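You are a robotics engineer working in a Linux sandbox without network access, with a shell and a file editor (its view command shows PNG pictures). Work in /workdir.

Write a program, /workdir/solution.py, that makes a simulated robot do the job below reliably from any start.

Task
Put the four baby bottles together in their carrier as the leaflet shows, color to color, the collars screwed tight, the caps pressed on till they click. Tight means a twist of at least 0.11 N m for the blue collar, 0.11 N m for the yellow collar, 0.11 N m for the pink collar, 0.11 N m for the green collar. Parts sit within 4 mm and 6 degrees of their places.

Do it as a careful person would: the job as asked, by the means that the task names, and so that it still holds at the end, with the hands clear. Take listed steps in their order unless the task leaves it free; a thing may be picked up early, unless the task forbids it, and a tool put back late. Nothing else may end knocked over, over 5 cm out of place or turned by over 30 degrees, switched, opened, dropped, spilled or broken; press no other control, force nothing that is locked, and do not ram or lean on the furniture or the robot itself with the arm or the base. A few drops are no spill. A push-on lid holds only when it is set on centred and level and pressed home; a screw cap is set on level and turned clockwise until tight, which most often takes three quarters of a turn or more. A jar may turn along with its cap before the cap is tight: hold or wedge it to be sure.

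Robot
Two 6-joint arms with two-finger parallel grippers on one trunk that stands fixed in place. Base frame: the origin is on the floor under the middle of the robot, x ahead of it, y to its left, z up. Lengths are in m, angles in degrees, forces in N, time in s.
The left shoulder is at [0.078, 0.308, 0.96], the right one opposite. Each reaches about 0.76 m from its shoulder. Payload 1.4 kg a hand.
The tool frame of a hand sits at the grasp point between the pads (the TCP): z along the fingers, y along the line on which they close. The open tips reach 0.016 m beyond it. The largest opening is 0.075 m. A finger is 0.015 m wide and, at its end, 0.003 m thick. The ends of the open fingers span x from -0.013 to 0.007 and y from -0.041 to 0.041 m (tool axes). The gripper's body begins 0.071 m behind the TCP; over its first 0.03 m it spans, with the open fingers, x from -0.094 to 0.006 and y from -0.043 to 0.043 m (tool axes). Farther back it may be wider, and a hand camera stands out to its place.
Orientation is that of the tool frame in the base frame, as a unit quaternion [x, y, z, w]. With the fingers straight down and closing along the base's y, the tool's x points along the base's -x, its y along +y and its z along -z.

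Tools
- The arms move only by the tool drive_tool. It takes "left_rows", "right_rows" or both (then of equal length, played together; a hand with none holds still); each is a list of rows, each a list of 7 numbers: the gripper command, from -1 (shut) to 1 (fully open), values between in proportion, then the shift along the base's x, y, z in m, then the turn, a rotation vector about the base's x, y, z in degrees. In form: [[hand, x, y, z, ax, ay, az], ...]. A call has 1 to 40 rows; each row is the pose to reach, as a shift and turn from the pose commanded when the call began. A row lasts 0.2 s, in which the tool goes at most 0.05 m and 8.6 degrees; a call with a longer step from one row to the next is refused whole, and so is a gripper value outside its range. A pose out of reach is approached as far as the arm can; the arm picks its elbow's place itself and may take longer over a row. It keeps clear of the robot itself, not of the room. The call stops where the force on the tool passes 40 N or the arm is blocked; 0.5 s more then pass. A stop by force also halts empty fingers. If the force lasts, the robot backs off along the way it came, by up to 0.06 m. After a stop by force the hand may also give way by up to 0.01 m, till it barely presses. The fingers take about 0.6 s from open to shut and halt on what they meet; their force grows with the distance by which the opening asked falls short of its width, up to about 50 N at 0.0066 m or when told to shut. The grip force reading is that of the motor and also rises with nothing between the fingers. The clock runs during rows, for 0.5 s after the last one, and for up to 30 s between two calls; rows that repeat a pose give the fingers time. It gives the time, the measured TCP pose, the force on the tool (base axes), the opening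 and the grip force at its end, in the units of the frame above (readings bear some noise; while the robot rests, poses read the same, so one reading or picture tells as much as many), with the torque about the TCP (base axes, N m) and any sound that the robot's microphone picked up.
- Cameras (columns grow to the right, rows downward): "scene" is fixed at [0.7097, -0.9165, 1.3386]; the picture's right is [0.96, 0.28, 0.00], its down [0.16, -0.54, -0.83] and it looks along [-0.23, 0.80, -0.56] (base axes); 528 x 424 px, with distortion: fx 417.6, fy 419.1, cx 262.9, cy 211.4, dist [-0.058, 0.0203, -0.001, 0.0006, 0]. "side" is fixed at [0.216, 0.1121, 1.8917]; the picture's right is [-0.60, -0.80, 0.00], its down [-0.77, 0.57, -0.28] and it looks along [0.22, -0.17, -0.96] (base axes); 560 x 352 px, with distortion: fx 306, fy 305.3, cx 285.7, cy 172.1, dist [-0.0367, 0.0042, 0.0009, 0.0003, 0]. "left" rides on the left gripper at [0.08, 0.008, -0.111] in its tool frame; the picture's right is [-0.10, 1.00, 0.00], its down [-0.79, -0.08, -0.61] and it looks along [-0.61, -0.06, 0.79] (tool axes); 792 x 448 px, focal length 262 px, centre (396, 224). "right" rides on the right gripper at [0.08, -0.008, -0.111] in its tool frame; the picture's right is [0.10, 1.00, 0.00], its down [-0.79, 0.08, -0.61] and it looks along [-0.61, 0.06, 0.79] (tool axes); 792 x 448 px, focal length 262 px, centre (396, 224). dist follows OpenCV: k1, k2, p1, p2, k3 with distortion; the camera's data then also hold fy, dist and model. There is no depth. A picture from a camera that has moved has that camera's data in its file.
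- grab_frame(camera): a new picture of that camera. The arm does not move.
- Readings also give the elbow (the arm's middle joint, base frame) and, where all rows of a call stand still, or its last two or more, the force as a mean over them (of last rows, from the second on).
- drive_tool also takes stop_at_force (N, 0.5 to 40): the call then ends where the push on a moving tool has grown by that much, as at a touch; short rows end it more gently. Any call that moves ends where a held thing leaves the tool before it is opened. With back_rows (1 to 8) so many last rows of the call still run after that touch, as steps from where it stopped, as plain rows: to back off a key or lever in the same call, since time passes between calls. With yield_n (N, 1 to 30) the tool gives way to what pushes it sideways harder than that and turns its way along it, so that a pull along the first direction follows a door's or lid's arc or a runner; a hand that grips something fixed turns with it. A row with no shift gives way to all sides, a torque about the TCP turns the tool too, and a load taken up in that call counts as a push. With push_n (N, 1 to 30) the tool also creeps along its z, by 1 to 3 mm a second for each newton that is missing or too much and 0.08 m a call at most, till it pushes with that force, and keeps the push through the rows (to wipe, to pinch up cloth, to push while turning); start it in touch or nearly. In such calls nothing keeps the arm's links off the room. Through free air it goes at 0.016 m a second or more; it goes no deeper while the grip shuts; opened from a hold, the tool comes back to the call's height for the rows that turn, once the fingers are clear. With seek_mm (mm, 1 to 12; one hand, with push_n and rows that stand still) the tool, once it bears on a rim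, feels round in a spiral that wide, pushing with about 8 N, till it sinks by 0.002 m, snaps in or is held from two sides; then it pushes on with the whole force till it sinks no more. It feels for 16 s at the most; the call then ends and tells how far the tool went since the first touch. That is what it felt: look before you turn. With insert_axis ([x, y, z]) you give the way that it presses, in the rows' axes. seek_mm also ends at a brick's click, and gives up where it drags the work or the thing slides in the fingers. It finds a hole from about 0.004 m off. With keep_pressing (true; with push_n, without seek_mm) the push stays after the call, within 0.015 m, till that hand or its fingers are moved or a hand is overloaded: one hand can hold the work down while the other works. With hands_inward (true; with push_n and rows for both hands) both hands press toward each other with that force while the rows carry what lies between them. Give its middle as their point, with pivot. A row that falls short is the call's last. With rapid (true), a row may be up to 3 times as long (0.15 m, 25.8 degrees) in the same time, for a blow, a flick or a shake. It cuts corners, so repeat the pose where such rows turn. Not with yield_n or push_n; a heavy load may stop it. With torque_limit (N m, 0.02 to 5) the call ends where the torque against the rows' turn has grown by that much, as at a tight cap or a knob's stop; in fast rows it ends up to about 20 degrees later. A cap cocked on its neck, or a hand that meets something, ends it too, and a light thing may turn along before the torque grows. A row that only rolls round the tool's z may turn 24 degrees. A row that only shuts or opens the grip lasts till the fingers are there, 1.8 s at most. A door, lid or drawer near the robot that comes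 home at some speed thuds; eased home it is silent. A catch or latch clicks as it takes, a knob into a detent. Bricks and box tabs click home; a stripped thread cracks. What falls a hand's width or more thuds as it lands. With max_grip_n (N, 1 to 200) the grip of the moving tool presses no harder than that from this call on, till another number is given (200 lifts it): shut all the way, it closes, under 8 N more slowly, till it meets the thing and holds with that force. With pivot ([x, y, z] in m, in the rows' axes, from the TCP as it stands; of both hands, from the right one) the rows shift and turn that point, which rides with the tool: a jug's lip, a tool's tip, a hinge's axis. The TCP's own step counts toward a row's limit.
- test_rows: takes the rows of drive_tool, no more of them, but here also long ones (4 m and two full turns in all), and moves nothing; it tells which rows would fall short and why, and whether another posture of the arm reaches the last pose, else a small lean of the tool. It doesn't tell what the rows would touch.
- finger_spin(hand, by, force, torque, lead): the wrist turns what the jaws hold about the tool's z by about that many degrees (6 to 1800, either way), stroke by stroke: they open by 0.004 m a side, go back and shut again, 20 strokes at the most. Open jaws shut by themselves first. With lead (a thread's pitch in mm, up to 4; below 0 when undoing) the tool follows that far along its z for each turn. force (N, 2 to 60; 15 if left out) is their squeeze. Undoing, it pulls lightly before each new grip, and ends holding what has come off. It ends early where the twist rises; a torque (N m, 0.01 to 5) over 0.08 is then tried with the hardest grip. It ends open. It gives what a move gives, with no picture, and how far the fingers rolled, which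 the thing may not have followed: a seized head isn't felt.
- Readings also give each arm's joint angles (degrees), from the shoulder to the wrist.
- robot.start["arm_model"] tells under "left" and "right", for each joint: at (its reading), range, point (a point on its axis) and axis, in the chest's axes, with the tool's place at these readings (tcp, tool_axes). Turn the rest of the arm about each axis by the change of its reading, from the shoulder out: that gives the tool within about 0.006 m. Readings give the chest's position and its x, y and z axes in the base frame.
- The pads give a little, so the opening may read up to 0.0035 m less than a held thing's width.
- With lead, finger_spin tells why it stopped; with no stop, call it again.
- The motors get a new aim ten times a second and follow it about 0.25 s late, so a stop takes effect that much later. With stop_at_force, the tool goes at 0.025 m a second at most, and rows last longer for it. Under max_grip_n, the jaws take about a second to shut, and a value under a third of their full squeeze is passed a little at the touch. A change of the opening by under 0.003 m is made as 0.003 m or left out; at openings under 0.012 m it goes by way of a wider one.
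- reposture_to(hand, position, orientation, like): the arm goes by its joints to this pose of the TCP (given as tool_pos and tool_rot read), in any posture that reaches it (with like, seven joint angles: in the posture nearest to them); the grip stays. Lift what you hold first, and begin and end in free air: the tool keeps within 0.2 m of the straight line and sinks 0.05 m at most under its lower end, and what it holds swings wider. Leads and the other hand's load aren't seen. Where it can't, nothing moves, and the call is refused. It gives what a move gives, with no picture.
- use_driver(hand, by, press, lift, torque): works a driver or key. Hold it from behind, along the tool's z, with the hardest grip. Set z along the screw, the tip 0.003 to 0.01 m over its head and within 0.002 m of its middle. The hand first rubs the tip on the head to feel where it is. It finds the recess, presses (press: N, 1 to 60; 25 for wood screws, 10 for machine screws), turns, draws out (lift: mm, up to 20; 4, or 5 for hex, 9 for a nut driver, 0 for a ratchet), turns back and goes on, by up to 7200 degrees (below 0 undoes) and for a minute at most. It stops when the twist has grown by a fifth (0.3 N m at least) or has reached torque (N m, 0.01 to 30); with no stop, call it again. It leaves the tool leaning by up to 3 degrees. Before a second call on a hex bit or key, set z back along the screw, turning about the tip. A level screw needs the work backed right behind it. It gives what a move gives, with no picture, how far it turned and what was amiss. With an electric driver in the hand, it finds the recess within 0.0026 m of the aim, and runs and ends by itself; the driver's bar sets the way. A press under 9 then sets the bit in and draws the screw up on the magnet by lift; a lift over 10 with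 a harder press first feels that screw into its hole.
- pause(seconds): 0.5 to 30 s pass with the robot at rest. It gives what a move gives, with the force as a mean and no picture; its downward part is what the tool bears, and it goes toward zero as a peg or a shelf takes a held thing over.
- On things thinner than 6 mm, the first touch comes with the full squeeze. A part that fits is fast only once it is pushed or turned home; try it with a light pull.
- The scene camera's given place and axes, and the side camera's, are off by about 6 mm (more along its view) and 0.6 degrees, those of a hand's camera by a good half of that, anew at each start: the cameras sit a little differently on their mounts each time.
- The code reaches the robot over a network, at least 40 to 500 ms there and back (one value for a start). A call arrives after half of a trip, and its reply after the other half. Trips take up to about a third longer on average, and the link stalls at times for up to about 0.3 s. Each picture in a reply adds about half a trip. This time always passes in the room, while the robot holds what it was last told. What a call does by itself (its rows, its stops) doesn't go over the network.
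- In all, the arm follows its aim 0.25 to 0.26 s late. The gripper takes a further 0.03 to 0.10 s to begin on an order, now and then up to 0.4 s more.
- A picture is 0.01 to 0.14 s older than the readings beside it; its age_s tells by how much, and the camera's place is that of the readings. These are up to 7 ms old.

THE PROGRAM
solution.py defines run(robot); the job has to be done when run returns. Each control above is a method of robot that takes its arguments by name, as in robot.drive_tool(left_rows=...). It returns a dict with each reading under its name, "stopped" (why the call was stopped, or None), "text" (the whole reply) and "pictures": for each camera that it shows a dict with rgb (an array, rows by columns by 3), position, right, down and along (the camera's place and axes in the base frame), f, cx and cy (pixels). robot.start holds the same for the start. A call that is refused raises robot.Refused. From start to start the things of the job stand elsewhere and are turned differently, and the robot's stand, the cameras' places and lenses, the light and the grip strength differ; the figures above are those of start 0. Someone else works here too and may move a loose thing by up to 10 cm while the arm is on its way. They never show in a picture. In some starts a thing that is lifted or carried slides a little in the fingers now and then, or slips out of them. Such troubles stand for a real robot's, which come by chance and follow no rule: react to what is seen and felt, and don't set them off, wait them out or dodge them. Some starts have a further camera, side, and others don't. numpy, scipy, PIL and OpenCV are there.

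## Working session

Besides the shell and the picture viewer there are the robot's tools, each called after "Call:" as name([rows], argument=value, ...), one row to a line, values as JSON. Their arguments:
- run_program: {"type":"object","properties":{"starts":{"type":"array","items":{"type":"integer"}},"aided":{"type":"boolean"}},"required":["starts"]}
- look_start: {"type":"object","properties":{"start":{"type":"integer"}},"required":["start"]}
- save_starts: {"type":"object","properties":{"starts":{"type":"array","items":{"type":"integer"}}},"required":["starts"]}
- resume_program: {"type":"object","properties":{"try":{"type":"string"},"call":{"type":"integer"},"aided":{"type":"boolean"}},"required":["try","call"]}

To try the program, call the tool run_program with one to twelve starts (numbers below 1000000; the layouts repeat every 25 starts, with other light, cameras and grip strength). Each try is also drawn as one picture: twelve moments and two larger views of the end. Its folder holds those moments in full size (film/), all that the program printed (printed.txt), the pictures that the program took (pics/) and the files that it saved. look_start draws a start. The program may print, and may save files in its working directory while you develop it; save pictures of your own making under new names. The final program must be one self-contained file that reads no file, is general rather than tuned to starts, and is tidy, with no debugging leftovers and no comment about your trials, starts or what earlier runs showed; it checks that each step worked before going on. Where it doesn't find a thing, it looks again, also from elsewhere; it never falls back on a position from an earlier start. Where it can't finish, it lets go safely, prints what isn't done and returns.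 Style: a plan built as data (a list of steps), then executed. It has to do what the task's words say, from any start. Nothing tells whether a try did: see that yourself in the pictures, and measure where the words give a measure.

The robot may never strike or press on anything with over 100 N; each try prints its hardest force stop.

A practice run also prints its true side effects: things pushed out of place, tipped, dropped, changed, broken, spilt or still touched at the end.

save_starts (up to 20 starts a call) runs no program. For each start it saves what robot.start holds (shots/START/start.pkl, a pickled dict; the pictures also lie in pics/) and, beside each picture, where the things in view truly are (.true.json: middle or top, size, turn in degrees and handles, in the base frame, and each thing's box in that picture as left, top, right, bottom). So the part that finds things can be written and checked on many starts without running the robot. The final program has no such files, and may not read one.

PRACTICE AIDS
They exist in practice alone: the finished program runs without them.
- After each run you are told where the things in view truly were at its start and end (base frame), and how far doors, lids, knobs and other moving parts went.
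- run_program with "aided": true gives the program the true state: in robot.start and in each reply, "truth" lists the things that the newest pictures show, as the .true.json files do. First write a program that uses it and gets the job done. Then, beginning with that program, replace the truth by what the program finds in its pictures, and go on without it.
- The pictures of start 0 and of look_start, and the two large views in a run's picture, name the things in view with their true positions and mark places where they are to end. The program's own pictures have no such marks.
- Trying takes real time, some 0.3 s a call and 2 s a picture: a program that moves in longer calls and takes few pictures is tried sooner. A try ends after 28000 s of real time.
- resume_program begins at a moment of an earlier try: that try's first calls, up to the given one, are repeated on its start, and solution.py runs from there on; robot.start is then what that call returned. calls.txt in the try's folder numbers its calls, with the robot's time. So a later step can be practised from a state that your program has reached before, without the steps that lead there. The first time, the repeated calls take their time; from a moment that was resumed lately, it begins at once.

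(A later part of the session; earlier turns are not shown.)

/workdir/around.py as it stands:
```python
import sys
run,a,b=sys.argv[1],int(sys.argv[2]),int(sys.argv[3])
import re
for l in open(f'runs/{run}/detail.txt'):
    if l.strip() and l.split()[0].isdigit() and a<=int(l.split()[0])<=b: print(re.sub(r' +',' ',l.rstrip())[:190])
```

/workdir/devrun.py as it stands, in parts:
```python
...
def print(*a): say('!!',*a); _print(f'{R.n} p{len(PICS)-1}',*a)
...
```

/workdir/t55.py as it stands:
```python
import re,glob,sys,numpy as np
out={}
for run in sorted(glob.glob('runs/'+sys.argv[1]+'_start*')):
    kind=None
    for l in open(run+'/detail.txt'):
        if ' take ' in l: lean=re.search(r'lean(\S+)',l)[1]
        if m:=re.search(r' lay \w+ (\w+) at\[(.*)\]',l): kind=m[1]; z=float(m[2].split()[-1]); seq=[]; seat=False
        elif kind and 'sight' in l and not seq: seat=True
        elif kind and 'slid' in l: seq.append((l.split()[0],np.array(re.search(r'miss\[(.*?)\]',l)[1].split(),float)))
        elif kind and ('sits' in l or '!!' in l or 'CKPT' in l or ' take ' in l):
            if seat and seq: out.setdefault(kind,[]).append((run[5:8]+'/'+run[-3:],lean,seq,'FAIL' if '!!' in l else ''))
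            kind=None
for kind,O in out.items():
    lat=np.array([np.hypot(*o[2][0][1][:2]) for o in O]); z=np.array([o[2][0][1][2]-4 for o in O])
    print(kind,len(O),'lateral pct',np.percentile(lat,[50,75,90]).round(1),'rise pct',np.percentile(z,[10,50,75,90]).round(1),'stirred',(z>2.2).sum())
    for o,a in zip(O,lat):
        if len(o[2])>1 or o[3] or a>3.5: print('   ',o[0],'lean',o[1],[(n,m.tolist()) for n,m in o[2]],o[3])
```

Call:
run_program(starts=[148,149,164,151,156,147,154,157,158,159,166,171], aided=true)

```text
start 148: the program ran to its end; ended at 1616 s after 828 calls; force stops 0; side effects: none; picture: runs/032_start148/film.png
truly, at the start (base frame, m): bottle carrier middle [0.381, -0.016, 0.758], turned -139.0 degrees; blue baby bottle middle [0.22, 0.389, 0.808], turned -23.0 degrees; vent tube middle [0.539, 0.779, 0.752], turned -44.0 degrees; bottle nipple middle [0.293, -0.257, 0.77], turned -43.0 degrees; yellow baby bottle middle [0.599, 0.253, 0.766], turned 90.0 degrees; vent tube middle [0.314, 0.2, 0.806], turned 88.0 degrees; bottle nipple middle [0.351, -0.292, 0.77], turned -15.0 degrees; pink baby bottle middle [0.424, 0.492, 0.767], turned -13.0 degrees; vent tube middle [0.396, 0.238, 0.761], turned 97.0 degrees; bottle nipple middle [0.495, -0.513, 0.761], turned -99.0 degrees; green baby bottle middle [0.324, 0.377, 0.776], turned -102.0 degrees; vent tube middle [0.496, 0.177, 0.757], turned -73.0 degrees; bottle nipple middle [0.515, -0.223, 0.765], turned -83.0 degrees; blue collar middle [0.405, -0.359, 0.758], turned 88.0 degrees; blue bottle cap middle [0.322, -0.473, 0.774], turned -4.0 degrees; yellow collar middle [0.199, -0.348, 0.757], turned 63.0 degrees
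truly, at the end (base frame, m): bottle carrier middle [0.331, -0.036, 0.758], turned -115.0 degrees; blue baby bottle middle [0.384, 0.074, 0.809], turned 170.0 degrees; vent tube middle [0.279, -0.146, 0.825], turned 17.0 degrees; yellow baby bottle middle [0.349, 0.001, 0.809], turned -28.0 degrees; bottle nipple middle [0.315, -0.073, 0.891], turned -106.0 degrees; pink baby bottle middle [0.314, -0.074, 0.809], turned 3.0 degrees; vent tube middle [0.35, 0.002, 0.825], turned -84.0 degrees; bottle nipple middle [0.279, -0.146, 0.891], turned 166.0 degrees; green baby bottle middle [0.278, -0.146, 0.809], turned 107.0 degrees; vent tube middle [0.315, -0.073, 0.825], turned -58.0 degrees; bottle nipple middle [0.383, 0.075, 0.891], turned 120.0 degrees; blue collar middle [0.384, 0.074, 0.867], turned 18.0 degrees; blue bottle cap middle [0.384, 0.074, 0.895], turned 78.0 degrees; yellow collar middle [0.349, 0.001, 0.867], turned 56.0 degrees; yellow bottle cap middle [0.349, 0.001, 0.895], turned -16.0 degrees; pink collar middle [0.314, -0.074, 0.867], turned -130.0 degrees
273 p86 Could not put the blue nipple: the beige nipple is not where it was.
828 p212 All four bottles are put together.
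calls 828 t1616 cpu 96

start 149: the program ran to its end; ended at 1540 s after 841 calls; force stops 0; side effects: none; picture: runs/032_start149/film.png
truly, at the start (base frame, m): bottle carrier middle [0.463, -0.065, 0.758], turned -162.0 degrees; blue baby bottle middle [0.417, 0.416, 0.767], turned 174.0 degrees; vent tube middle [0.31, 0.066, 0.752], turned 88.0 degrees; bottle nipple middle [0.34, -0.333, 0.77], turned 91.0 degrees; yellow baby bottle middle [0.604, 0.104, 0.808], turned 37.0 degrees; vent tube middle [0.302, 0.257, 0.757], turned 75.0 degrees; bottle nipple middle [0.42, -0.332, 0.77], turned 91.0 degrees; pink baby bottle middle [0.509, 0.405, 0.767], turned 176.0 degrees; vent tube middle [0.417, 0.262, 0.761], turned 94.0 degrees; bottle nipple middle [0.5, -0.303, 0.77], turned 143.0 degrees; green baby bottle middle [0.422, 0.177, 0.808], turned 165.0 degrees; vent tube middle [0.507, 0.226, 0.761], turned -14.0 degrees; bottle nipple middle [0.604, -0.197, 0.761], turned 170.0 degrees; blue collar middle [0.63, -0.471, 0.756], turned 99.0 degrees; blue bottle cap middle [0.422, -0.496, 0.774], turned 91.0 degrees; yellow collar middle [0.313, -0.409, 0.758], turned -49.0 degrees
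truly, at the end (base frame, m): bottle carrier middle [0.389, -0.115, 0.758], turned 120.0 degrees; blue baby bottle middle [0.451, -0.222, 0.809], turned -52.0 degrees; vent tube middle [0.45, -0.222, 0.825], turned 143.0 degrees; bottle nipple middle [0.409, -0.151, 0.891], turned -20.0 degrees; yellow baby bottle middle [0.408, -0.151, 0.809], turned -142.0 degrees; vent tube middle [0.409, -0.151, 0.825], turned -88.0 degrees; bottle nipple middle [0.369, -0.079, 0.891], turned 18.0 degrees; pink baby bottle middle [0.368, -0.079, 0.809], turned -21.0 degrees; vent tube middle [0.328, -0.009, 0.825], turned -132.0 degrees; bottle nipple middle [0.45, -0.222, 0.891], turned 1.0 degrees; green baby bottle middle [0.328, -0.01, 0.809], turned -34.0 degrees; vent tube middle [0.369, -0.079, 0.825], turned -12.0 degrees; bottle nipple middle [0.328, -0.009, 0.891], turned 23.0 degrees; blue collar middle [0.451, -0.222, 0.867], turned -35.0 degrees; blue bottle cap middle [0.451, -0.222, 0.895], turned 131.0 degrees; yellow collar middle [0.408, -0.151, 0.867], turned -145.0 degrees
86 p33 Could not put the blue bottle: stopped in row 4 (left hand): the held thing left the tool; the commanded pose is now the measured one.
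237 p87 Could not put the blue tube: the fingers did not get hold of the teal tube.
774 p197 Could not press the pink cap: the pink cap did not click and has to be set on anew.
776 p198 Could not put the pink cap: the pink cap lies a little differently.
841 p217 All four bottles are put together.
calls 841 t1540 cpu 99

start 164: the program ran to its end; ended at 1717 s after 898 calls; force stops 0; side effects: none; picture: runs/032_start164/film.png
truly, at the start (base frame, m): bottle carrier middle [0.363, -0.094, 0.758], turned 3.0 degrees; blue baby bottle middle [0.22, 0.317, 0.808], turned 58.0 degrees; vent tube middle [0.303, 0.113, 0.756], turned -27.0 degrees; bottle nipple middle [0.245, -0.333, 0.77], turned 90.0 degrees; yellow baby bottle middle [0.431, 0.207, 0.808], turned -131.0 degrees; vent tube middle [0.354, 0.114, 0.756], turned 6.0 degrees; bottle nipple middle [0.31, -0.345, 0.77], turned -123.0 degrees; pink baby bottle middle [0.381, 0.317, 0.808], turned -12.0 degrees; vent tube middle [0.215, 0.24, 0.756], turned -85.0 degrees; bottle nipple middle [0.379, -0.32, 0.77], turned -61.0 degrees; green baby bottle middle [0.298, 0.238, 0.808], turned -102.0 degrees; vent tube middle [0.488, 0.136, 0.806], turned 89.0 degrees; bottle nipple middle [0.46, -0.279, 0.766], turned 75.0 degrees; blue collar middle [0.405, -0.415, 0.758], turned 90.0 degrees; blue bottle cap middle [0.325, -0.497, 0.774], turned 90.0 degrees; yellow collar middle [0.2, -0.416, 0.757], turned -45.0 degrees
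truly, at the end (base frame, m): bottle carrier middle [0.364, -0.099, 0.758], turned -39.0 degrees; blue baby bottle middle [0.268, -0.02, 0.809], turned -114.0 degrees; vent tube middle [0.458, -0.178, 0.825], turned 9.0 degrees; bottle nipple middle [0.396, -0.125, 0.891], turned 44.0 degrees; yellow baby bottle middle [0.332, -0.073, 0.809], turned 57.0 degrees; vent tube middle [0.396, -0.125, 0.825], turned -126.0 degrees; pink baby bottle middle [0.395, -0.126, 0.809], turned 152.0 degrees; vent tube middle [0.332, -0.073, 0.825], turned 55.0 degrees; bottle nipple middle [0.268, -0.019, 0.891], turned -146.0 degrees; green baby bottle middle [0.458, -0.178, 0.809], turned 101.0 degrees; vent tube middle [0.268, -0.02, 0.825], turned -93.0 degrees; bottle nipple middle [0.458, -0.177, 0.891], turned 56.0 degrees; blue collar middle [0.268, -0.02, 0.867], turned 10.0 degrees; blue bottle cap middle [0.268, -0.02, 0.895], turned -149.0 degrees; yellow collar middle [0.332, -0.073, 0.867], turned 94.0 degrees; yellow bottle cap middle [0.332, -0.073, 0.895], turned -86.0 degrees
186 p64 Could not put the yellow tube: a straight move leaves the arm's reach.
779 p201 Could not press the pink cap: the pink cap does not sit right.
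898 p248 All four bottles are put together.
calls 898 t1717 cpu 120

start 151: the program ran to its end; ended at 1718 s after 816 calls; force stops 0; side effects: none; picture: runs/032_start151/film.png
truly, at the start (base frame, m): bottle carrier middle [0.425, -0.024, 0.758], turned 171.0 degrees; blue baby bottle middle [0.284, 0.306, 0.808], turned 179.0 degrees; vent tube middle [0.216, 0.175, 0.752], turned 173.0 degrees; bottle nipple middle [0.245, -0.257, 0.766], turned -176.0 degrees; yellow baby bottle middle [0.661, 0.253, 0.767], turned -89.0 degrees; vent tube middle [0.419, 0.163, 0.756], turned 7.0 degrees; bottle nipple middle [0.361, -0.257, 0.77], turned -63.0 degrees; pink baby bottle middle [0.486, 0.478, 0.767], turned 176.0 degrees; vent tube middle [0.387, 0.388, 0.757], turned 15.0 degrees; bottle nipple middle [0.305, -0.275, 0.77], turned -175.0 degrees; green baby bottle middle [0.375, 0.265, 0.808], turned -65.0 degrees; vent tube middle [0.504, 0.207, 0.761], turned 9.0 degrees; bottle nipple middle [0.591, -0.267, 0.767], turned 116.0 degrees; blue collar middle [0.467, -0.276, 0.758], turned -102.0 degrees; blue bottle cap middle [0.339, -0.511, 0.765], turned 89.0 degrees; yellow collar middle [0.269, -0.399, 0.758], turned -97.0 degrees
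truly, at the end (base frame, m): bottle carrier middle [0.308, -0.032, 0.758], turned 87.0 degrees; blue baby bottle middle [0.303, -0.155, 0.809], turned 23.0 degrees; vent tube middle [0.314, 0.09, 0.825], turned 149.0 degrees; bottle nipple middle [0.311, 0.009, 0.891], turned 0.0 degrees; yellow baby bottle middle [0.305, -0.073, 0.809], turned 7.0 degrees; vent tube middle [0.305, -0.072, 0.825], turned -92.0 degrees; bottle nipple middle [0.304, -0.154, 0.891], turned 175.0 degrees; pink baby bottle middle [0.31, 0.008, 0.809], turned -28.0 degrees; vent tube middle [0.304, -0.155, 0.825], turned -100.0 degrees; bottle nipple middle [0.305, -0.072, 0.891], turned 84.0 degrees; green baby bottle middle [0.315, 0.09, 0.809], turned 76.0 degrees; vent tube middle [0.311, 0.009, 0.825], turned -64.0 degrees; bottle nipple middle [0.314, 0.089, 0.891], turned 41.0 degrees; blue collar middle [0.303, -0.155, 0.867], turned -130.0 degrees; blue bottle cap middle [0.303, -0.155, 0.897], turned 151.0 degrees; yellow collar middle [0.305, -0.073, 0.867], turned -162.0 degrees
360 p115 Could not put the blue collar: the blue collar is not where it was.
816 p211 All four bottles are put together.
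calls 816 t1718 cpu 86

start 156: the program ran to its end; ended at 1686 s after 805 calls; force stops 0; side effects: none; picture: runs/032_start156/film.png
truly, at the start (base frame, m): bottle carrier middle [0.508, -0.037, 0.758], turned -152.0 degrees; blue baby bottle middle [0.366, 0.464, 0.767], turned -1.0 degrees; vent tube middle [0.329, 0.236, 0.753], turned 98.0 degrees; bottle nipple middle [0.622, -0.503, 0.765], turned 165.0 degrees; yellow baby bottle middle [0.634, 0.23, 0.808], turned 97.0 degrees; vent tube middle [0.475, 0.141, 0.756], turned 142.0 degrees; bottle nipple middle [0.344, -0.25, 0.766], turned -167.0 degrees; pink baby bottle middle [0.487, 0.366, 0.808], turned 148.0 degrees; vent tube middle [0.553, 0.178, 0.759], turned 153.0 degrees; bottle nipple middle [0.539, -0.306, 0.77], turned 64.0 degrees; green baby bottle middle [0.505, 0.266, 0.808], turned 99.0 degrees; vent tube middle [0.45, 0.253, 0.761], turned -161.0 degrees; bottle nipple middle [0.68, -0.246, 0.766], turned 70.0 degrees; blue collar middle [0.555, -0.365, 0.758], turned 90.0 degrees; blue bottle cap middle [0.465, -0.481, 0.774], turned -5.0 degrees; yellow collar middle [0.37, -0.353, 0.758], turned -153.0 degrees
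truly, at the end (base frame, m): bottle carrier middle [0.387, -0.059, 0.758], turned -80.0 degrees; blue baby bottle middle [0.366, 0.063, 0.809], turned 131.0 degrees; vent tube middle [0.382, -0.019, 0.825], turned -79.0 degrees; bottle nipple middle [0.395, -0.099, 0.891], turned 126.0 degrees; yellow baby bottle middle [0.381, -0.019, 0.809], turned -90.0 degrees; vent tube middle [0.411, -0.178, 0.825], turned -60.0 degrees; bottle nipple middle [0.382, -0.019, 0.891], turned 118.0 degrees; pink baby bottle middle [0.395, -0.098, 0.809], turned -29.0 degrees; vent tube middle [0.395, -0.098, 0.825], turned -71.0 degrees; bottle nipple middle [0.366, 0.064, 0.891], turned 18.0 degrees; green baby bottle middle [0.41, -0.179, 0.809], turned -94.0 degrees; vent tube middle [0.366, 0.064, 0.825], turned -53.0 degrees; bottle nipple middle [0.411, -0.179, 0.891], turned -77.0 degrees; blue collar middle [0.366, 0.063, 0.867], turned 13.0 degrees; blue bottle cap middle [0.366, 0.063, 0.895], turned 68.0 degrees; yellow collar middle [0.381, -0.019, 0.867], turned 124.0 degrees
306 p100 Could not put the green nipple: the beige nipple lies a little differently.
316 p102 Could not put the green nipple: the fingers did not get hold of the beige nipple.
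318 p103 Could not put the green nipple: the beige nipple lies a little differently.
328 p105 Could not put the green nipple: the fingers did not get hold of the beige nipple.
330 p106 Could not put the green nipple: the beige nipple lies a little differently.
332 p107 Could not put the green nipple: the beige nipple is not where it was.
805 p208 All four bottles are put together.
calls 805 t1686 cpu 87

start 147: the program ran to its end; ended at 1582 s after 804 calls; force stops 0; side effects: none; picture: runs/032_start147/film.png
truly, at the start (base frame, m): bottle carrier middle [0.467, -0.083, 0.758], turned 151.0 degrees; blue baby bottle middle [0.347, 0.376, 0.808], turned 78.0 degrees; vent tube middle [0.635, 0.168, 0.757], turned -84.0 degrees; bottle nipple middle [0.368, -0.308, 0.77], turned 90.0 degrees; yellow baby bottle middle [0.57, 0.266, 0.808], turned -96.0 degrees; vent tube middle [0.35, 0.261, 0.761], turned -57.0 degrees; bottle nipple middle [0.425, -0.283, 0.77], turned 90.0 degrees; pink baby bottle middle [0.479, 0.48, 0.767], turned 174.0 degrees; vent tube middle [0.471, 0.166, 0.756], turned 174.0 degrees; bottle nipple middle [0.527, -0.516, 0.761], turned -86.0 degrees; green baby bottle middle [0.449, 0.293, 0.808], turned 118.0 degrees; vent tube middle [0.578, 0.191, 0.806], turned 89.0 degrees; bottle nipple middle [0.637, -0.268, 0.766], turned 86.0 degrees; blue collar middle [0.505, -0.365, 0.758], turned 90.0 degrees; blue bottle cap middle [0.47, -0.446, 0.774], turned 112.0 degrees; yellow collar middle [0.345, -0.365, 0.758], turned 90.0 degrees
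truly, at the end (base frame, m): bottle carrier middle [0.315, -0.034, 0.758], turned 91.0 degrees; blue baby bottle middle [0.318, -0.156, 0.809], turned -130.0 degrees; vent tube middle [0.313, 0.09, 0.825], turned 161.0 degrees; bottle nipple middle [0.316, -0.075, 0.891], turned -7.0 degrees; yellow baby bottle middle [0.316, -0.075, 0.809], turned 93.0 degrees; vent tube middle [0.314, 0.007, 0.825], turned -129.0 degrees; bottle nipple middle [0.318, -0.155, 0.891], turned -19.0 degrees; pink baby bottle middle [0.315, 0.008, 0.809], turned -19.0 degrees; vent tube middle [0.317, -0.075, 0.825], turned 149.0 degrees; bottle nipple middle [0.314, 0.008, 0.891], turned -138.0 degrees; green baby bottle middle [0.313, 0.09, 0.809], turned -141.0 degrees; vent tube middle [0.318, -0.155, 0.825], turned -94.0 degrees; bottle nipple middle [0.313, 0.09, 0.891], turned -25.0 degrees; blue collar middle [0.318, -0.156, 0.867], turned 13.0 degrees; blue bottle cap middle [0.318, -0.155, 0.897], turned 170.0 degrees; yellow collar middle [0.316, -0.075, 0.867], turned 22.0 degrees
201 p68 Could not put the pink tube: the teal tube is not where it was.
804 p211 All four bottles are put together.
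calls 804 t1581 cpu 109

start 154: the program ran to its end; ended at 1549 s after 803 calls; force stops 0; side effects: none; picture: runs/032_start154/film.png
truly, at the start (base frame, m): bottle carrier middle [0.413, -0.048, 0.758], turned 20.0 degrees; blue baby bottle middle [0.389, 0.486, 0.767], turned -4.0 degrees; vent tube middle [0.276, 0.281, 0.756], turned -82.0 degrees; bottle nipple middle [0.285, -0.255, 0.77], turned -169.0 degrees; yellow baby bottle middle [0.52, 0.265, 0.808], turned -95.0 degrees; vent tube middle [0.337, 0.153, 0.756], turned -156.0 degrees; bottle nipple middle [0.464, -0.514, 0.761], turned 104.0 degrees; pink baby bottle middle [0.446, 0.474, 0.766], turned 176.0 degrees; vent tube middle [0.459, 0.166, 0.759], turned 129.0 degrees; bottle nipple middle [0.455, -0.283, 0.77], turned 90.0 degrees; green baby bottle middle [0.359, 0.265, 0.808], turned 82.0 degrees; vent tube middle [0.548, 0.182, 0.759], turned -60.0 degrees; bottle nipple middle [0.54, -0.2, 0.761], turned 67.0 degrees; blue collar middle [0.454, -0.352, 0.758], turned 25.0 degrees; blue bottle cap middle [0.375, -0.447, 0.774], turned 90.0 degrees; yellow collar middle [0.275, -0.321, 0.758], turned -55.0 degrees
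truly, at the end (base frame, m): bottle carrier middle [0.371, -0.038, 0.758], turned -41.0 degrees; blue baby bottle middle [0.277, 0.043, 0.809], turned 139.0 degrees; vent tube middle [0.339, -0.01, 0.825], turned 47.0 degrees; bottle nipple middle [0.276, 0.042, 0.891], turned 61.0 degrees; yellow baby bottle middle [0.339, -0.01, 0.809], turned 92.0 degrees; vent tube middle [0.276, 0.042, 0.825], turned 5.0 degrees; bottle nipple middle [0.401, -0.064, 0.891], turned 70.0 degrees; pink baby bottle middle [0.401, -0.065, 0.809], turned -74.0 degrees; vent tube middle [0.401, -0.064, 0.825], turned -70.0 degrees; bottle nipple middle [0.34, -0.01, 0.891], turned 13.0 degrees; green baby bottle middle [0.464, -0.118, 0.809], turned -87.0 degrees; vent tube middle [0.463, -0.119, 0.825], turned -60.0 degrees; bottle nipple middle [0.463, -0.119, 0.891], turned -65.0 degrees; blue collar middle [0.277, 0.043, 0.867], turned -44.0 degrees; blue bottle cap middle [0.277, 0.043, 0.897], turned 178.0 degrees; yellow collar middle [0.339, -0.01, 0.867], turned -68.0 degrees
124 p47 Could not put the yellow bottle: the yellow bottle does not sit right.
803 p208 All four bottles are put together.
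calls 803 t1549 cpu 125

start 157: the program ran to its end; ended at 1915 s after 877 calls; force stops 0; side effects: none; picture: runs/032_start157/film.png
truly, at the start (base frame, m): bottle carrier middle [0.398, -0.096, 0.758], turned -78.0 degrees; blue baby bottle middle [0.284, 0.314, 0.808], turned 67.0 degrees; vent tube middle [0.262, 0.185, 0.757], turned 101.0 degrees; bottle nipple middle [0.314, -0.374, 0.77], turned -174.0 degrees; yellow baby bottle middle [0.491, 0.21, 0.808], turned -171.0 degrees; vent tube middle [0.448, 0.114, 0.759], turned -123.0 degrees; bottle nipple middle [0.38, -0.302, 0.77], turned 96.0 degrees; pink baby bottle middle [0.391, 0.43, 0.766], turned 4.0 degrees; vent tube middle [0.582, 0.085, 0.752], turned -63.0 degrees; bottle nipple middle [0.364, -0.493, 0.77], turned 147.0 degrees; green baby bottle middle [0.409, 0.256, 0.808], turned 69.0 degrees; vent tube middle [0.335, 0.246, 0.761], turned 31.0 degrees; bottle nipple middle [0.581, -0.299, 0.766], turned 20.0 degrees; blue collar middle [0.462, -0.351, 0.758], turned -46.0 degrees; blue bottle cap middle [0.382, -0.56, 0.765], turned -19.0 degrees; yellow collar middle [0.247, -0.39, 0.756], turned -94.0 degrees
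truly, at the end (base frame, m): bottle carrier middle [0.398, -0.096, 0.758], turned -78.0 degrees; blue baby bottle middle [0.373, 0.023, 0.809], turned -107.0 degrees; vent tube middle [0.389, -0.055, 0.825], turned -98.0 degrees; yellow baby bottle middle [0.389, -0.055, 0.809], turned -3.0 degrees; vent tube middle [0.406, -0.136, 0.825], turned 9.0 degrees; pink baby bottle middle [0.406, -0.137, 0.809], turned 115.0 degrees; vent tube middle [0.422, -0.216, 0.825], turned 48.0 degrees; bottle nipple middle [0.372, 0.022, 0.891], turned 109.0 degrees; green baby bottle middle [0.422, -0.216, 0.809], turned -134.0 degrees; vent tube middle [0.373, 0.022, 0.825], turned -70.0 degrees; bottle nipple middle [0.423, -0.216, 0.891], turned -139.0 degrees; blue collar middle [0.373, 0.023, 0.867], turned -127.0 degrees; blue bottle cap middle [0.373, 0.023, 0.895], turned 26.0 degrees; yellow collar middle [0.389, -0.055, 0.867], turned -57.0 degrees; yellow bottle cap middle [0.389, -0.055, 0.895], turned 88.0 degrees; pink collar middle [0.406, -0.137, 0.867], turned 49.0 degrees
388 p111 Could not put the yellow collar: the yellow bottle is not where it was.
683 p172 Could not put the blue cap: the blue cap does not sit right.
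877 p242 All four bottles are put together.
calls 877 t1915 cpu 92

start 158: the program ran to its end; ended at 1662 s after 843 calls; force stops 0; side effects: none; picture: runs/032_start158/film.png
truly, at the start (base frame, m): bottle carrier middle [0.393, 0.117, 0.758], turned 45.0 degrees; blue baby bottle middle [0.257, 0.448, 0.808], turned -161.0 degrees; vent tube middle [0.25, 0.296, 0.752], turned -128.0 degrees; bottle nipple middle [0.281, -0.104, 0.77], turned -108.0 degrees; yellow baby bottle middle [0.556, 0.345, 0.808], turned -29.0 degrees; vent tube middle [0.32, 0.554, 0.756], turned -164.0 degrees; bottle nipple middle [0.375, -0.133, 0.77], turned 90.0 degrees; pink baby bottle middle [0.413, 0.545, 0.808], turned 73.0 degrees; vent tube middle [0.434, 0.345, 0.761], turned 102.0 degrees; bottle nipple middle [0.534, -0.325, 0.77], turned 176.0 degrees; green baby bottle middle [0.37, 0.459, 0.808], turned -103.0 degrees; vent tube middle [0.443, 0.426, 0.761], turned -144.0 degrees; bottle nipple middle [0.489, -0.131, 0.77], turned 89.0 degrees; blue collar middle [0.493, -0.249, 0.758], turned 144.0 degrees; blue bottle cap middle [0.373, -0.28, 0.774], turned -173.0 degrees; yellow collar middle [0.295, -0.215, 0.758], turned 90.0 degrees
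truly, at the end (base frame, m): bottle carrier middle [0.392, 0.118, 0.758], turned 45.0 degrees; blue baby bottle middle [0.306, 0.031, 0.809], turned -8.0 degrees; vent tube middle [0.363, 0.089, 0.825], turned -90.0 degrees; bottle nipple middle [0.364, 0.089, 0.891], turned 136.0 degrees; yellow baby bottle middle [0.363, 0.089, 0.809], turned -177.0 degrees; vent tube middle [0.421, 0.148, 0.825], turned -85.0 degrees; bottle nipple middle [0.306, 0.031, 0.891], turned -46.0 degrees; pink baby bottle middle [0.42, 0.147, 0.809], turned -112.0 degrees; vent tube middle [0.479, 0.206, 0.825], turned -76.0 degrees; bottle nipple middle [0.479, 0.206, 0.891], turned 30.0 degrees; green baby bottle middle [0.478, 0.205, 0.809], turned 73.0 degrees; vent tube middle [0.306, 0.032, 0.825], turned -112.0 degrees; bottle nipple middle [0.42, 0.148, 0.891], turned -24.0 degrees; blue collar middle [0.306, 0.031, 0.867], turned 60.0 degrees; blue bottle cap middle [0.306, 0.031, 0.895], turned -140.0 degrees; yellow collar middle [0.363, 0.089, 0.867], turned -49.0 degrees
159 p58 Could not put the yellow tube: the teal tube lies a little differently.
647 p154 Could not put the blue cap: the blue cap lies a little differently.
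682 p164 Could not put the pink cap: the pink cap is not where it was.
843 p222 All four bottles are put together.
calls 843 t1662 cpu 90

start 159: the program ran to its end; ended at 1525 s after 810 calls; force stops 0; side effects: none; picture: runs/032_start159/film.png
truly, at the start (base frame, m): bottle carrier middle [0.413, 0.109, 0.758], turned -164.0 degrees; blue baby bottle middle [0.274, 0.479, 0.808], turned -158.0 degrees; vent tube middle [0.463, 0.391, 0.761], turned -88.0 degrees; bottle nipple middle [0.295, -0.133, 0.77], turned 90.0 degrees; yellow baby bottle middle [0.555, 0.41, 0.808], turned -25.0 degrees; vent tube middle [0.376, 0.347, 0.806], turned 90.0 degrees; bottle nipple middle [0.401, -0.143, 0.77], turned 154.0 degrees; pink baby bottle middle [0.423, 0.623, 0.766], turned 3.0 degrees; vent tube middle [0.294, 0.403, 0.759], turned -100.0 degrees; bottle nipple middle [0.455, -0.133, 0.77], turned 90.0 degrees; green baby bottle middle [0.397, 0.459, 0.808], turned 3.0 degrees; vent tube middle [0.603, 0.305, 0.752], turned -36.0 degrees; bottle nipple middle [0.551, -0.111, 0.77], turned 134.0 degrees; blue collar middle [0.27, -0.284, 0.758], turned 85.0 degrees; blue bottle cap middle [0.382, -0.356, 0.77], turned -8.0 degrees; yellow collar middle [0.295, -0.215, 0.758], turned 90.0 degrees
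truly, at the end (base frame, m): bottle carrier middle [0.339, 0.088, 0.758], turned -80.0 degrees; blue baby bottle middle [0.317, 0.21, 0.809], turned -1.0 degrees; vent tube middle [0.332, 0.13, 0.825], turned -28.0 degrees; bottle nipple middle [0.317, 0.211, 0.891], turned -16.0 degrees; yellow baby bottle middle [0.332, 0.129, 0.809], turned 147.0 degrees; vent tube middle [0.317, 0.211, 0.825], turned -80.0 degrees; bottle nipple middle [0.36, -0.035, 0.891], turned 1.0 degrees; pink baby bottle middle [0.346, 0.048, 0.809], turned -157.0 degrees; vent tube middle [0.36, -0.035, 0.825], turned -132.0 degrees; bottle nipple middle [0.346, 0.048, 0.891], turned 49.0 degrees; green baby bottle middle [0.36, -0.035, 0.809], turned 126.0 degrees; vent tube middle [0.345, 0.048, 0.825], turned 120.0 degrees; bottle nipple middle [0.332, 0.129, 0.891], turned 31.0 degrees; blue collar middle [0.317, 0.21, 0.867], turned -33.0 degrees; blue bottle cap middle [0.317, 0.21, 0.895], turned 123.0 degrees; yellow collar middle [0.332, 0.129, 0.867], turned -37.0 degrees
202 p69 Could not put the pink tube: the teal tube is not where it was.
810 p206 All four bottles are put together.
calls 810 t1525 cpu 95

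start 166: the program ran to its end; ended at 1560 s after 787 calls; force stops 0; side effects: none; picture: runs/032_start166/film.png
truly, at the start (base frame, m): bottle carrier middle [0.401, 0.071, 0.758], turned 2.0 degrees; blue baby bottle middle [0.302, 0.534, 0.766], turned 178.0 degrees; vent tube middle [0.258, 0.302, 0.756], turned 30.0 degrees; bottle nipple middle [0.331, -0.251, 0.77], turned 81.0 degrees; yellow baby bottle middle [0.52, 0.315, 0.808], turned -95.0 degrees; vent tube middle [0.377, 0.24, 0.806], turned 90.0 degrees; bottle nipple middle [0.254, -0.234, 0.766], turned 93.0 degrees; pink baby bottle middle [0.46, 0.397, 0.808], turned -80.0 degrees; vent tube middle [0.435, 0.216, 0.756], turned -5.0 degrees; bottle nipple middle [0.466, -0.23, 0.77], turned 91.0 degrees; green baby bottle middle [0.402, 0.308, 0.808], turned -141.0 degrees; vent tube middle [0.514, 0.213, 0.761], turned 75.0 degrees; bottle nipple middle [0.564, -0.098, 0.761], turned 125.0 degrees; blue collar middle [0.474, -0.326, 0.758], turned 3.0 degrees; blue bottle cap middle [0.407, -0.391, 0.774], turned 104.0 degrees; yellow collar middle [0.26, -0.334, 0.756], turned 145.0 degrees
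truly, at the end (base frame, m): bottle carrier middle [0.332, 0.013, 0.758], turned -70.0 degrees; blue baby bottle middle [0.289, 0.13, 0.809], turned -168.0 degrees; vent tube middle [0.346, -0.025, 0.825], turned 77.0 degrees; bottle nipple middle [0.29, 0.131, 0.891], turned -1.0 degrees; yellow baby bottle middle [0.318, 0.053, 0.809], turned 65.0 degrees; vent tube middle [0.29, 0.131, 0.825], turned -81.0 degrees; bottle nipple middle [0.375, -0.1, 0.891], turned -104.0 degrees; pink baby bottle middle [0.346, -0.025, 0.809], turned 81.0 degrees; vent tube middle [0.317, 0.052, 0.825], turned -102.0 degrees; bottle nipple middle [0.317, 0.052, 0.891], turned -38.0 degrees; green baby bottle middle [0.374, -0.101, 0.809], turned 8.0 degrees; vent tube middle [0.375, -0.1, 0.825], turned -62.0 degrees; bottle nipple middle [0.346, -0.025, 0.891], turned 9.0 degrees; blue collar middle [0.289, 0.13, 0.867], turned -75.0 degrees; blue bottle cap middle [0.289, 0.13, 0.895], turned 169.0 degrees; yellow collar middle [0.318, 0.053, 0.867], turned 104.0 degrees
609 p142 Could not put the blue cap: the blue cap is not where it was.
787 p205 All four bottles are put together.
calls 787 t1560 cpu 103

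start 171: the program ran to its end; ended at 1539 s after 747 calls; force stops 0; side effects: none; picture: runs/032_start171/film.png
truly, at the start (base frame, m): bottle carrier middle [0.483, 0.037, 0.758], turned -7.0 degrees; blue baby bottle middle [0.394, 0.332, 0.808], turned 114.0 degrees; vent tube middle [0.296, 0.183, 0.752], turned -76.0 degrees; bottle nipple middle [0.312, -0.189, 0.77], turned -94.0 degrees; yellow baby bottle middle [0.607, 0.366, 0.808], turned 8.0 degrees; vent tube middle [0.317, 0.37, 0.756], turned -47.0 degrees; bottle nipple middle [0.375, -0.189, 0.77], turned -31.0 degrees; pink baby bottle middle [0.478, 0.578, 0.767], turned -180.0 degrees; vent tube middle [0.388, 0.408, 0.761], turned -126.0 degrees; bottle nipple middle [0.463, -0.175, 0.77], turned -79.0 degrees; green baby bottle middle [0.51, 0.364, 0.808], turned 6.0 degrees; vent tube middle [0.534, 0.26, 0.756], turned 3.0 degrees; bottle nipple middle [0.62, -0.093, 0.761], turned 42.0 degrees; blue collar middle [0.494, -0.277, 0.758], turned 94.0 degrees; blue bottle cap middle [0.42, -0.364, 0.774], turned 94.0 degrees; yellow collar middle [0.334, -0.288, 0.758], turned 94.0 degrees
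truly, at the end (base frame, m): bottle carrier middle [0.37, 0.034, 0.758], turned 71.0 degrees; blue baby bottle middle [0.328, -0.083, 0.809], turned -73.0 degrees; vent tube middle [0.411, 0.15, 0.825], turned -47.0 degrees; bottle nipple middle [0.384, 0.074, 0.891], turned 75.0 degrees; yellow baby bottle middle [0.356, -0.005, 0.809], turned -176.0 degrees; vent tube middle [0.384, 0.073, 0.825], turned -38.0 degrees; bottle nipple middle [0.327, -0.082, 0.891], turned -139.0 degrees; pink baby bottle middle [0.384, 0.072, 0.809], turned -122.0 degrees; vent tube middle [0.327, -0.082, 0.825], turned -56.0 degrees; bottle nipple middle [0.356, -0.004, 0.891], turned -168.0 degrees; green baby bottle middle [0.41, 0.15, 0.809], turned -127.0 degrees; vent tube middle [0.356, -0.004, 0.825], turned -111.0 degrees; bottle nipple middle [0.411, 0.149, 0.891], turned -77.0 degrees; blue collar middle [0.328, -0.083, 0.867], turned 13.0 degrees; blue bottle cap middle [0.329, -0.082, 0.897], turned 124.0 degrees; yellow collar middle [0.356, -0.005, 0.867], turned 1.0 degrees
616 p143 Could not put the blue cap: the blue cap lies a little differently.
619 p144 Could not put the yellow cap: the yellow cap lies a little differently.
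621 p145 Could not put the pink cap: the pink cap lies a little differently.
624 p146 Could not put the green cap: the green cap lies a little differently.
747 p182 All four bottles are put together.
calls 747 t1539 cpu 118
```

```bash
cd /workdir; cp -r src bak/src_032; python around.py 032_start156 303 333 | cut -c1-165; python around.py 032_start156 388 412 | cut -c1-165 | grep -v "sits\|bottle"
```

```text
304 t612 p99 sight pink bottle s0.58 n92 p1.01 d[-0.4 -2.5 0.2] a0.2 T[-0.1 -2.1 0.2] tilt 0/0
304 t612 p99 sits beige nipple True s0.53 n120 miss[ 0.6 -0. 0.1] a2.8 T[-3.1 -3.5 0.4] tilt 3/0
304 t612 p99 CKPT put nipple green
304 t612 p99 take beige nipple right cost2.5 w11 lean60 at[ 678.7 -245. 769.8] tilt21 lane[ 0. 0. 32.] open27
306 t616 p100 sight beige nipple s0.36 n116 p0.88 d[-5.6 -3.7 -0.9] a1.0 T[-7. -2.6 2.9] tilt 22/23
306 t616 p100 !! Could not put the green nipple: the beige nipple lies a little differently.
306 t616 p100 CLEAR
306 t616 p100 CKPT put nipple green
306 t616 p100 take beige nipple right cost2.7 w11 lean68 at[ 673. -248.6 772.3] tilt22 lane[ 0. 0. 32.] open27
308 t619 p101 sight beige nipple s0.37 n113 p0.84 d[-3. -3.7 -0.2] a2.3 T[-10. -6.3 6. ] tilt 23/23
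311 t625 p101 slid miss[-2.1 0.1 -4.3] F[-3.9 0.7 2.7]
313 t630 p101 shut 0.0 f6.9 z788.9
316 t633 p102 sight beige nipple s0.42 n111 p0.82 d[-0.1 1.1 -0.2] a0.4 T[-9.1 -6.3 5.9] tilt 23/23
316 t633 p102 !! Could not put the green nipple: the fingers did not get hold of the beige nipple.
316 t633 p102 CLEAR
316 t633 p102 CKPT put nipple green
316 t633 p102 take beige nipple right cost2.6 w11 lean60 at[ 669.9 -251.3 774.5] tilt23 lane[ 0. 0. 32.] open27
318 t636 p103 sight beige nipple s0.38 n114 p0.81 d[-2.3 5. -0.2] a2.2 T[-11.4 -1.2 8.3] tilt 25/23
318 t636 p103 !! Could not put the green nipple: the beige nipple lies a little differently.
318 t636 p103 CLEAR
318 t636 p103 CKPT put nipple green
318 t636 p103 take beige nipple right cost3.1 w11 lean60 at[ 667.6 -246.2 774.8] tilt25 lane[ 0. 0. 40.] open27
320 t639 p104 sight beige nipple s0.36 n116 p0.79 d[-1.3 4.3 -0.1] a0.6 T[-12.7 3.1 8.6] tilt 25/23
323 t645 p104 slid miss[-1.7 -2.8 -0.9] F[-0.1 0.7 1. ]
325 t650 p104 shut 0.0 f10.2 z798.3
328 t654 p105 sight beige nipple s0.36 n117 p0.81 d[ 0. 0.7 -0.2] a0.9 T[-12.7 3.8 8.5] tilt 25/23
328 t654 p105 !! Could not put the green nipple: the fingers did not get hold of the beige nipple.
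328 t654 p105 CLEAR
328 t654 p105 CKPT put nipple green
328 t654 p105 take beige nipple right cost3.7 w11 lean82 at[ 666.3 -241.2 772.5] tilt25 lane[ 0. 0. 32.] open27
330 t657 p106 sight beige nipple s0.40 n116 p0.77 d[-2.9 -7.5 -1.3] a1.6 T[-15.6 -3.7 5.2] tilt 25/23
330 t657 p106 !! Could not put the green nipple: the beige nipple lies a little differently.
330 t657 p106 CLEAR
330 t657 p106 CKPT put nipple green
330 t657 p106 take beige nipple right cost3.9 w11 lean68 at[ 663.4 -248.7 774.9] tilt25 lane[ 0. 0. 40.] open27
332 t661 p107 sight beige nipple s0.12 n110 p0.41 d[-0.2 1.8 -0.3] a2.6 T[-15.7 -1.9 8.6] tilt 27/23
332 t661 p107 !! Could not put the green nipple: the beige nipple is not where it was.
332 t661 p107 CLEAR
332 t661 p107 SURVEY
390 t761 p135 located []
390 t761 p135 CKPT put nipple green
390 t761 p135 take beige nipple right cost4.0 w11 lean60 at[ 678. -244.3 769.8] tilt21 lane[ 0. 0. 32.] open27
392 t773 p136 sight beige nipple s0.51 n115 p0.98 d[-3.1 -0.4 -4.4] a1.7 T[-4.1 0.3 -0.6] tilt 23/23
395 t779 p136 slid miss[-1.9 0.6 -0.2] F[-1.9 -0.7 1.1]
397 t783 p136 shut 10.6 f5.5 z786.1
399 t785 p137 hold beige nipple s0.55 n97 p0.92 d[-1.3 -1. 3.2] a4.4 T[-1.2 -1.2 -2.5] tilt 22/23
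399 t785 p137 lay beige nipple at[ 410.9 -180.5 869. ]
401 t789 p138 hold beige nipple s0.57 n95 p0.88 d[-1.1 0.1 2.7] a0.7 T[ 0.4 0.5 -0.7] tilt 2/2
403 t791 p139 hold beige nipple s0.54 n95 p0.92 d[-0.5 0.1 1.1] a0.0 T[ 0.9 0.2 -0.6] tilt 0/0
406 t798 p139 slid miss[1.4 1.1 4.2] F[-1.2 0. 2.9]
407 t798 p140 hold beige nipple s0.56 n95 p0.88 d[-0.7 0.2 1.6] a1.8 T[ 2.1 0.6 -0.4] tilt 1/1
407 t798 p140 inserted nipple True rise-0.2 aside0.5 tilt0.8
410 t802 p141 CKPT put collar blue
410 t802 p141 take blue collar right cost0.1 w48 lean15 at[ 554. -364.2 758.4] tilt0 lane[ 0. 0. 32.] open64
412 t806 p142 sight blue collar s0.58 n189 p0.82 d[-1. -0.6 -1.2] a0.2 T[-2. 0.2 -0.8] tilt 0/0
```

```bash
cd /workdir && grep -h "inserted" runs/032_start*/detail.txt | awk '{print $5,$6,$7,$8,$9}' | python -c "
import sys,re,numpy as np
D={}
for l in sys.stdin:
    k,o,r,a,t=l.split(); D.setdefault((k,o),[]).append([float(r[4:]),float(a[5:]),float(t[4:])])
for k,v in sorted(D.items()):
    v=np.array(v); print(k,len(v), np.percentile(v,[0,10,50,90,100],axis=0).T.round(1).tolist() if k[1]=='True' else v.tolist())
"; python t55.py 032 | grep -v "^    "; grep -c "inserted.*False" runs/032_start*/detail.txt
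```

```text
('bottle', 'True') 48 [[-1.2, -0.8, -0.0, 1.2, 2.3], [0.3, 0.7, 1.3, 2.5, 4.7], [0.0, 0.2, 0.5, 1.3, 4.8]]
('cap', 'False') 4 [[3.0, 7.1, 2.0], [3.5, 5.8, 2.0], [3.6, 1.1, 0.3], [1.2, 0.2, 10.9]]
('cap', 'True') 51 [[-3.3, -2.6, -1.5, 0.3, 2.6], [0.3, 0.5, 1.5, 2.4, 3.8], [0.2, 0.4, 0.9, 3.8, 7.8]]
('collar', 'False') 4 [[10.6, 10.4, 3.4], [8.9, 12.2, 2.6], [11.0, 11.7, 2.9], [10.1, 16.8, 3.8]]
('collar', 'True') 48 [[-2.4, -0.8, 0.1, 0.8, 2.4], [0.2, 0.2, 0.6, 1.6, 2.5], [0.2, 0.5, 1.1, 3.1, 6.7]]
('nipple', 'False') 9 [[12.4, 12.8, 3.4], [13.5, 14.3, 3.8], [12.8, 14.7, 3.3], [12.7, 17.2, 4.2], [12.9, 16.7, 3.6], [12.3, 7.1, 2.3], [12.6, 10.6, 2.8], [-1.3, 5.1, 7.7], [12.4, 13.1, 3.4]]
('nipple', 'True') 48 [[-3.2, -1.7, -0.7, 0.6, 2.4], [0.2, 0.5, 1.0, 2.2, 2.9], [0.0, 0.3, 0.7, 1.7, 3.0]]
('tube', 'True') 48 [[-1.7, -1.1, 0.0, 3.6, 7.4], [0.6, 1.3, 3.8, 6.0, 12.1], [0.1, 0.3, 0.8, 1.6, 2.6]]
bottle 48 lateral pct [1.6 2.3 2.9] rise pct [-0.4  0.2  0.6  1.1] stirred 0
tube 48 lateral pct [2.2 3.1 3.8] rise pct [-1.1 -0.1  0.9  3.4] stirred 8
nipple 48 lateral pct [1.2 2.4 6.4] rise pct [-1.7 -0.8  0.2  4.5] stirred 5
collar 48 lateral pct [1.3 2.2 4.4] rise pct [-1.1  0.5  1.8  6.7] stirred 11
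cap 51 lateral pct [1.6 2.3 4.4] rise pct [-2.1 -0.8  0.4  2.3] stirred 6
runs/032_start147/detail.txt:2
runs/032_start148/detail.txt:1
runs/032_start149/detail.txt:1
runs/032_start151/detail.txt:2
runs/032_start154/detail.txt:0
runs/032_start156/detail.txt:0
runs/032_start157/detail.txt:1
runs/032_start158/detail.txt:6
runs/032_start159/detail.txt:1
runs/032_start164/detail.txt:1
runs/032_start166/detail.txt:1
runs/032_start171/detail.txt:1
```

```bash
cd /workdir && for r in 147 148 149 151 157 158 159 164 166 171; do python - $r <<'E'
import sys,re
L=open(f'runs/032_start{sys.argv[1]}/detail.txt').read().split('\n')
for i,l in enumerate(L):
    if 'inserted' in l and 'False' in l and 'cap' not in l:
        t=[x for x in L[:i] if ' take ' in x][-1]
        print(sys.argv[1],re.sub(' +',' ',' '.join(t.split()[4:10])))
        for x in L[i-3:i+1]: print('    ',re.sub(' +',' ',' '.join([x.split()[0]]+x.split()[3:])))
E
done | cut -c1-130
```

```text
147 beige nipple right cost2.2 w11 lean52
     379 hold beige nipple s0.57 n97 p0.97 d[-0.3 0.1 0.8] a0.5 T[-1.5 -0.3 -0.1] tilt 1/2
     379 sight green bottle s0.56 n146 p0.82 d[-1.1 0. 0.7] a0.5 T[-1.8 -0.6 0.1] tilt 1/0
     382 slid miss[ 7.5 7.2 15.9] F[-0.2 0.3 3.4]
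     382 inserted nipple False rise12.4 aside12.8 tilt3.4
149 blue collar right cost0.8 w48 lean52
     421 hold blue collar s0.76 n56 p0.90 d[-0.6 0. 1. ] a0.3 T[0.2 0.9 0.2] tilt 1/2
     421 sight blue bottle s0.66 n209 p1.01 d[ 0.7 -0.3 1.1] a0.2 T[ 0.3 0.4 -0.7] tilt 0/0
     424 slid miss[ 8.9 2.4 14.3] F[-2.4 0.7 5.5]
     425 inserted collar False rise10.6 aside10.4 tilt3.4
151 beige nipple right cost2.1 w11 lean45
     333 hold beige nipple s0.65 n104 p0.94 d[-0.5 0. 1.4] a0.3 T[-0.2 -0.7 -0.3] tilt 0/0
     333 sight green bottle s0.58 n175 p0.88 d[2. 0.5 0.1] a0.2 T[-0.1 -0.4 -1. ] tilt 0/0
     336 slid miss[ 5.6 9.6 16.9] F[ 0. -0.7 4. ]
     336 inserted nipple False rise13.5 aside14.3 tilt3.8
151 beige nipple right cost2.1 w11 lean45
     342 hold beige nipple s0.64 n104 p0.94 d[-0.4 0. 1.2] a0.3 T[-0.7 -0.1 -0.5] tilt 1/1
     342 sight green bottle s0.62 n170 p0.90 d[0.2 0.5 0.5] a0.2 T[-1.3 0.5 -1. ] tilt 0/0
     345 slid miss[ 6.9 7.6 16.3] F[-1.2 0. 3.7]
     345 inserted nipple False rise12.8 aside14.7 tilt3.3
158 beige nipple left cost0.3 w28 lean38
     285 hold beige nipple s0.62 n65 p0.19 d[-0.7 -0.1 0.9] a1.0 T[-4.1 1.8 0.3] tilt 2/7
     285 sight pink bottle s0.57 n188 p0.97 d[-0. -0.3 -0.3] a0.2 T[-0.5 -0.4 -0.3] tilt 0/0
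     288 slid miss[14.6 -6. 15.8] F[ 0.1 -2. 6.4]
     288 inserted nipple False rise12.7 aside17.2 tilt4.2
158 beige nipple left cost0.3 w28 lean38
     294 hold beige nipple s0.63 n66 p0.15 d[-0.4 -0.1 0.7] a0.7 T[-4.5 2.3 0.2] tilt 1/6
     294 sight pink bottle s0.57 n197 p0.97 d[-0.3 -0.6 -0.5] a0.4 T[-1.3 -0.2 -0.5] tilt 0/0
     297 slid miss[11.3 -7.6 16.1] F[-0.5 1.3 6.2]
     297 inserted nipple False rise12.9 aside16.7 tilt3.6
158 beige nipple right cost1.5 w28 lean52
     322 hold beige nipple s0.58 n99 p0.67 d[-0.2 0.1 0.4] a0.5 T[ 1.1 -2.2 -1.9] tilt 1/1
     322 sight green bottle s0.60 n209 p0.85 d[2.1 0.3 0.1] a0.4 T[ 1.2 -1.8 -1.9] tilt 0/0
     325 slid miss[ 4.4 6.2 17. ] F[1.2 0.1 2.8]
     327 inserted nipple False rise12.3 aside7.1 tilt2.3
158 beige nipple right cost1.5 w28 lean52
     333 hold beige nipple s0.57 n104 p0.66 d[ 0.1 -0. 0.4] a2.4 T[-2. 0.5 -2. ] tilt 2/0
     333 sight green bottle s0.61 n209 p0.85 d[-0.8 0.5 0.1] a0.3 T[-2.3 -0.1 -1.4] tilt 0/0
     336 slid miss[ 8.6 1. 16.1] F[-2.1 -0.8 2.9]
     336 inserted nipple False rise12.6 aside10.6 tilt2.8
158 pink collar right cost0.4 w48 lean38
     502 hold pink collar s0.70 n117 p0.75 d[-0.2 0.1 0.4] a0.1
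     502 sight pink bottle s0.50 n225 p0.95 d[ 0.7 0.4 -0.3] a0.4 T[-1.1 -0.8 -0.7] tilt 0/0
     505 slid miss[ 8.9 7.2 12.6] F[1.5 2.7 5.6]
     505 inserted collar False rise8.9 aside12.2 tilt2.6
158 pink collar right cost0.4 w48 lean38
     511 hold pink collar s0.76 n100 p0.86 d[-0.4 -0. 0.7] a0.1
     511 sight pink bottle s0.60 n168 p0.96 d[-2.4 0.8 0.5] a0.5 T[-1.6 -0.4 -0.5] tilt 1/0
     513 slid miss[ 5.6 7.3 14.7] F[2.6 1.8 3.7]
     513 inserted collar False rise11.0 aside11.7 tilt2.9
159 blue collar left cost0.4 w48 lean38
     405 hold blue collar s0.74 n105 p0.78 d[-0.7 -0.1 0.8] a0.5 T[-0.2 -1. -0.3] tilt 0/0
     405 sight blue bottle s0.54 n144 p0.99 d[-0.1 -0.7 0.7] a0.5 T[ 0. -1.8 -1. ] tilt 0/0
     408 slid miss[15.4 -2.8 13.6] F[-1.5 -0.1 7.1]
     408 inserted collar False rise10.1 aside16.8 tilt3.8
166 beige nipple right cost0.0 w28 lean7
     285 slid miss[-0.7 1. 2.9] F[2.4 2. 5.5]
     286 hold beige nipple s0.52 n60 p0.72 d[-2.4 1. 0.6] a7.5 T[-0.6 3.9 -1.7] tilt 8/0
     286 sight yellow bottle s0.51 n170 p0.91 d[-2.1 1.2 0.9] a0.2 T[-2.5 1.3 0.4] tilt 0/0
     286 inserted nipple False rise-1.3 aside5.1 tilt7.7
171 beige nipple right cost0.3 w28 lean38
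     317 hold beige nipple s0.57 n89 p0.93 d[-0.3 -0.1 0.5] a0.3 T[-0.2 0. -1. ] tilt 1/1
     317 sight green bottle s0.57 n170 p0.95 d[ 0.4 -0.2 -0.8] a0.5 T[-0.1 -0.6 -1.6] tilt 0/0
     320 slid miss[ 8.3 8.3 16. ] F[1.6 1.2 3.3]
     320 inserted nipple False rise12.4 aside13.1 tilt3.4
```

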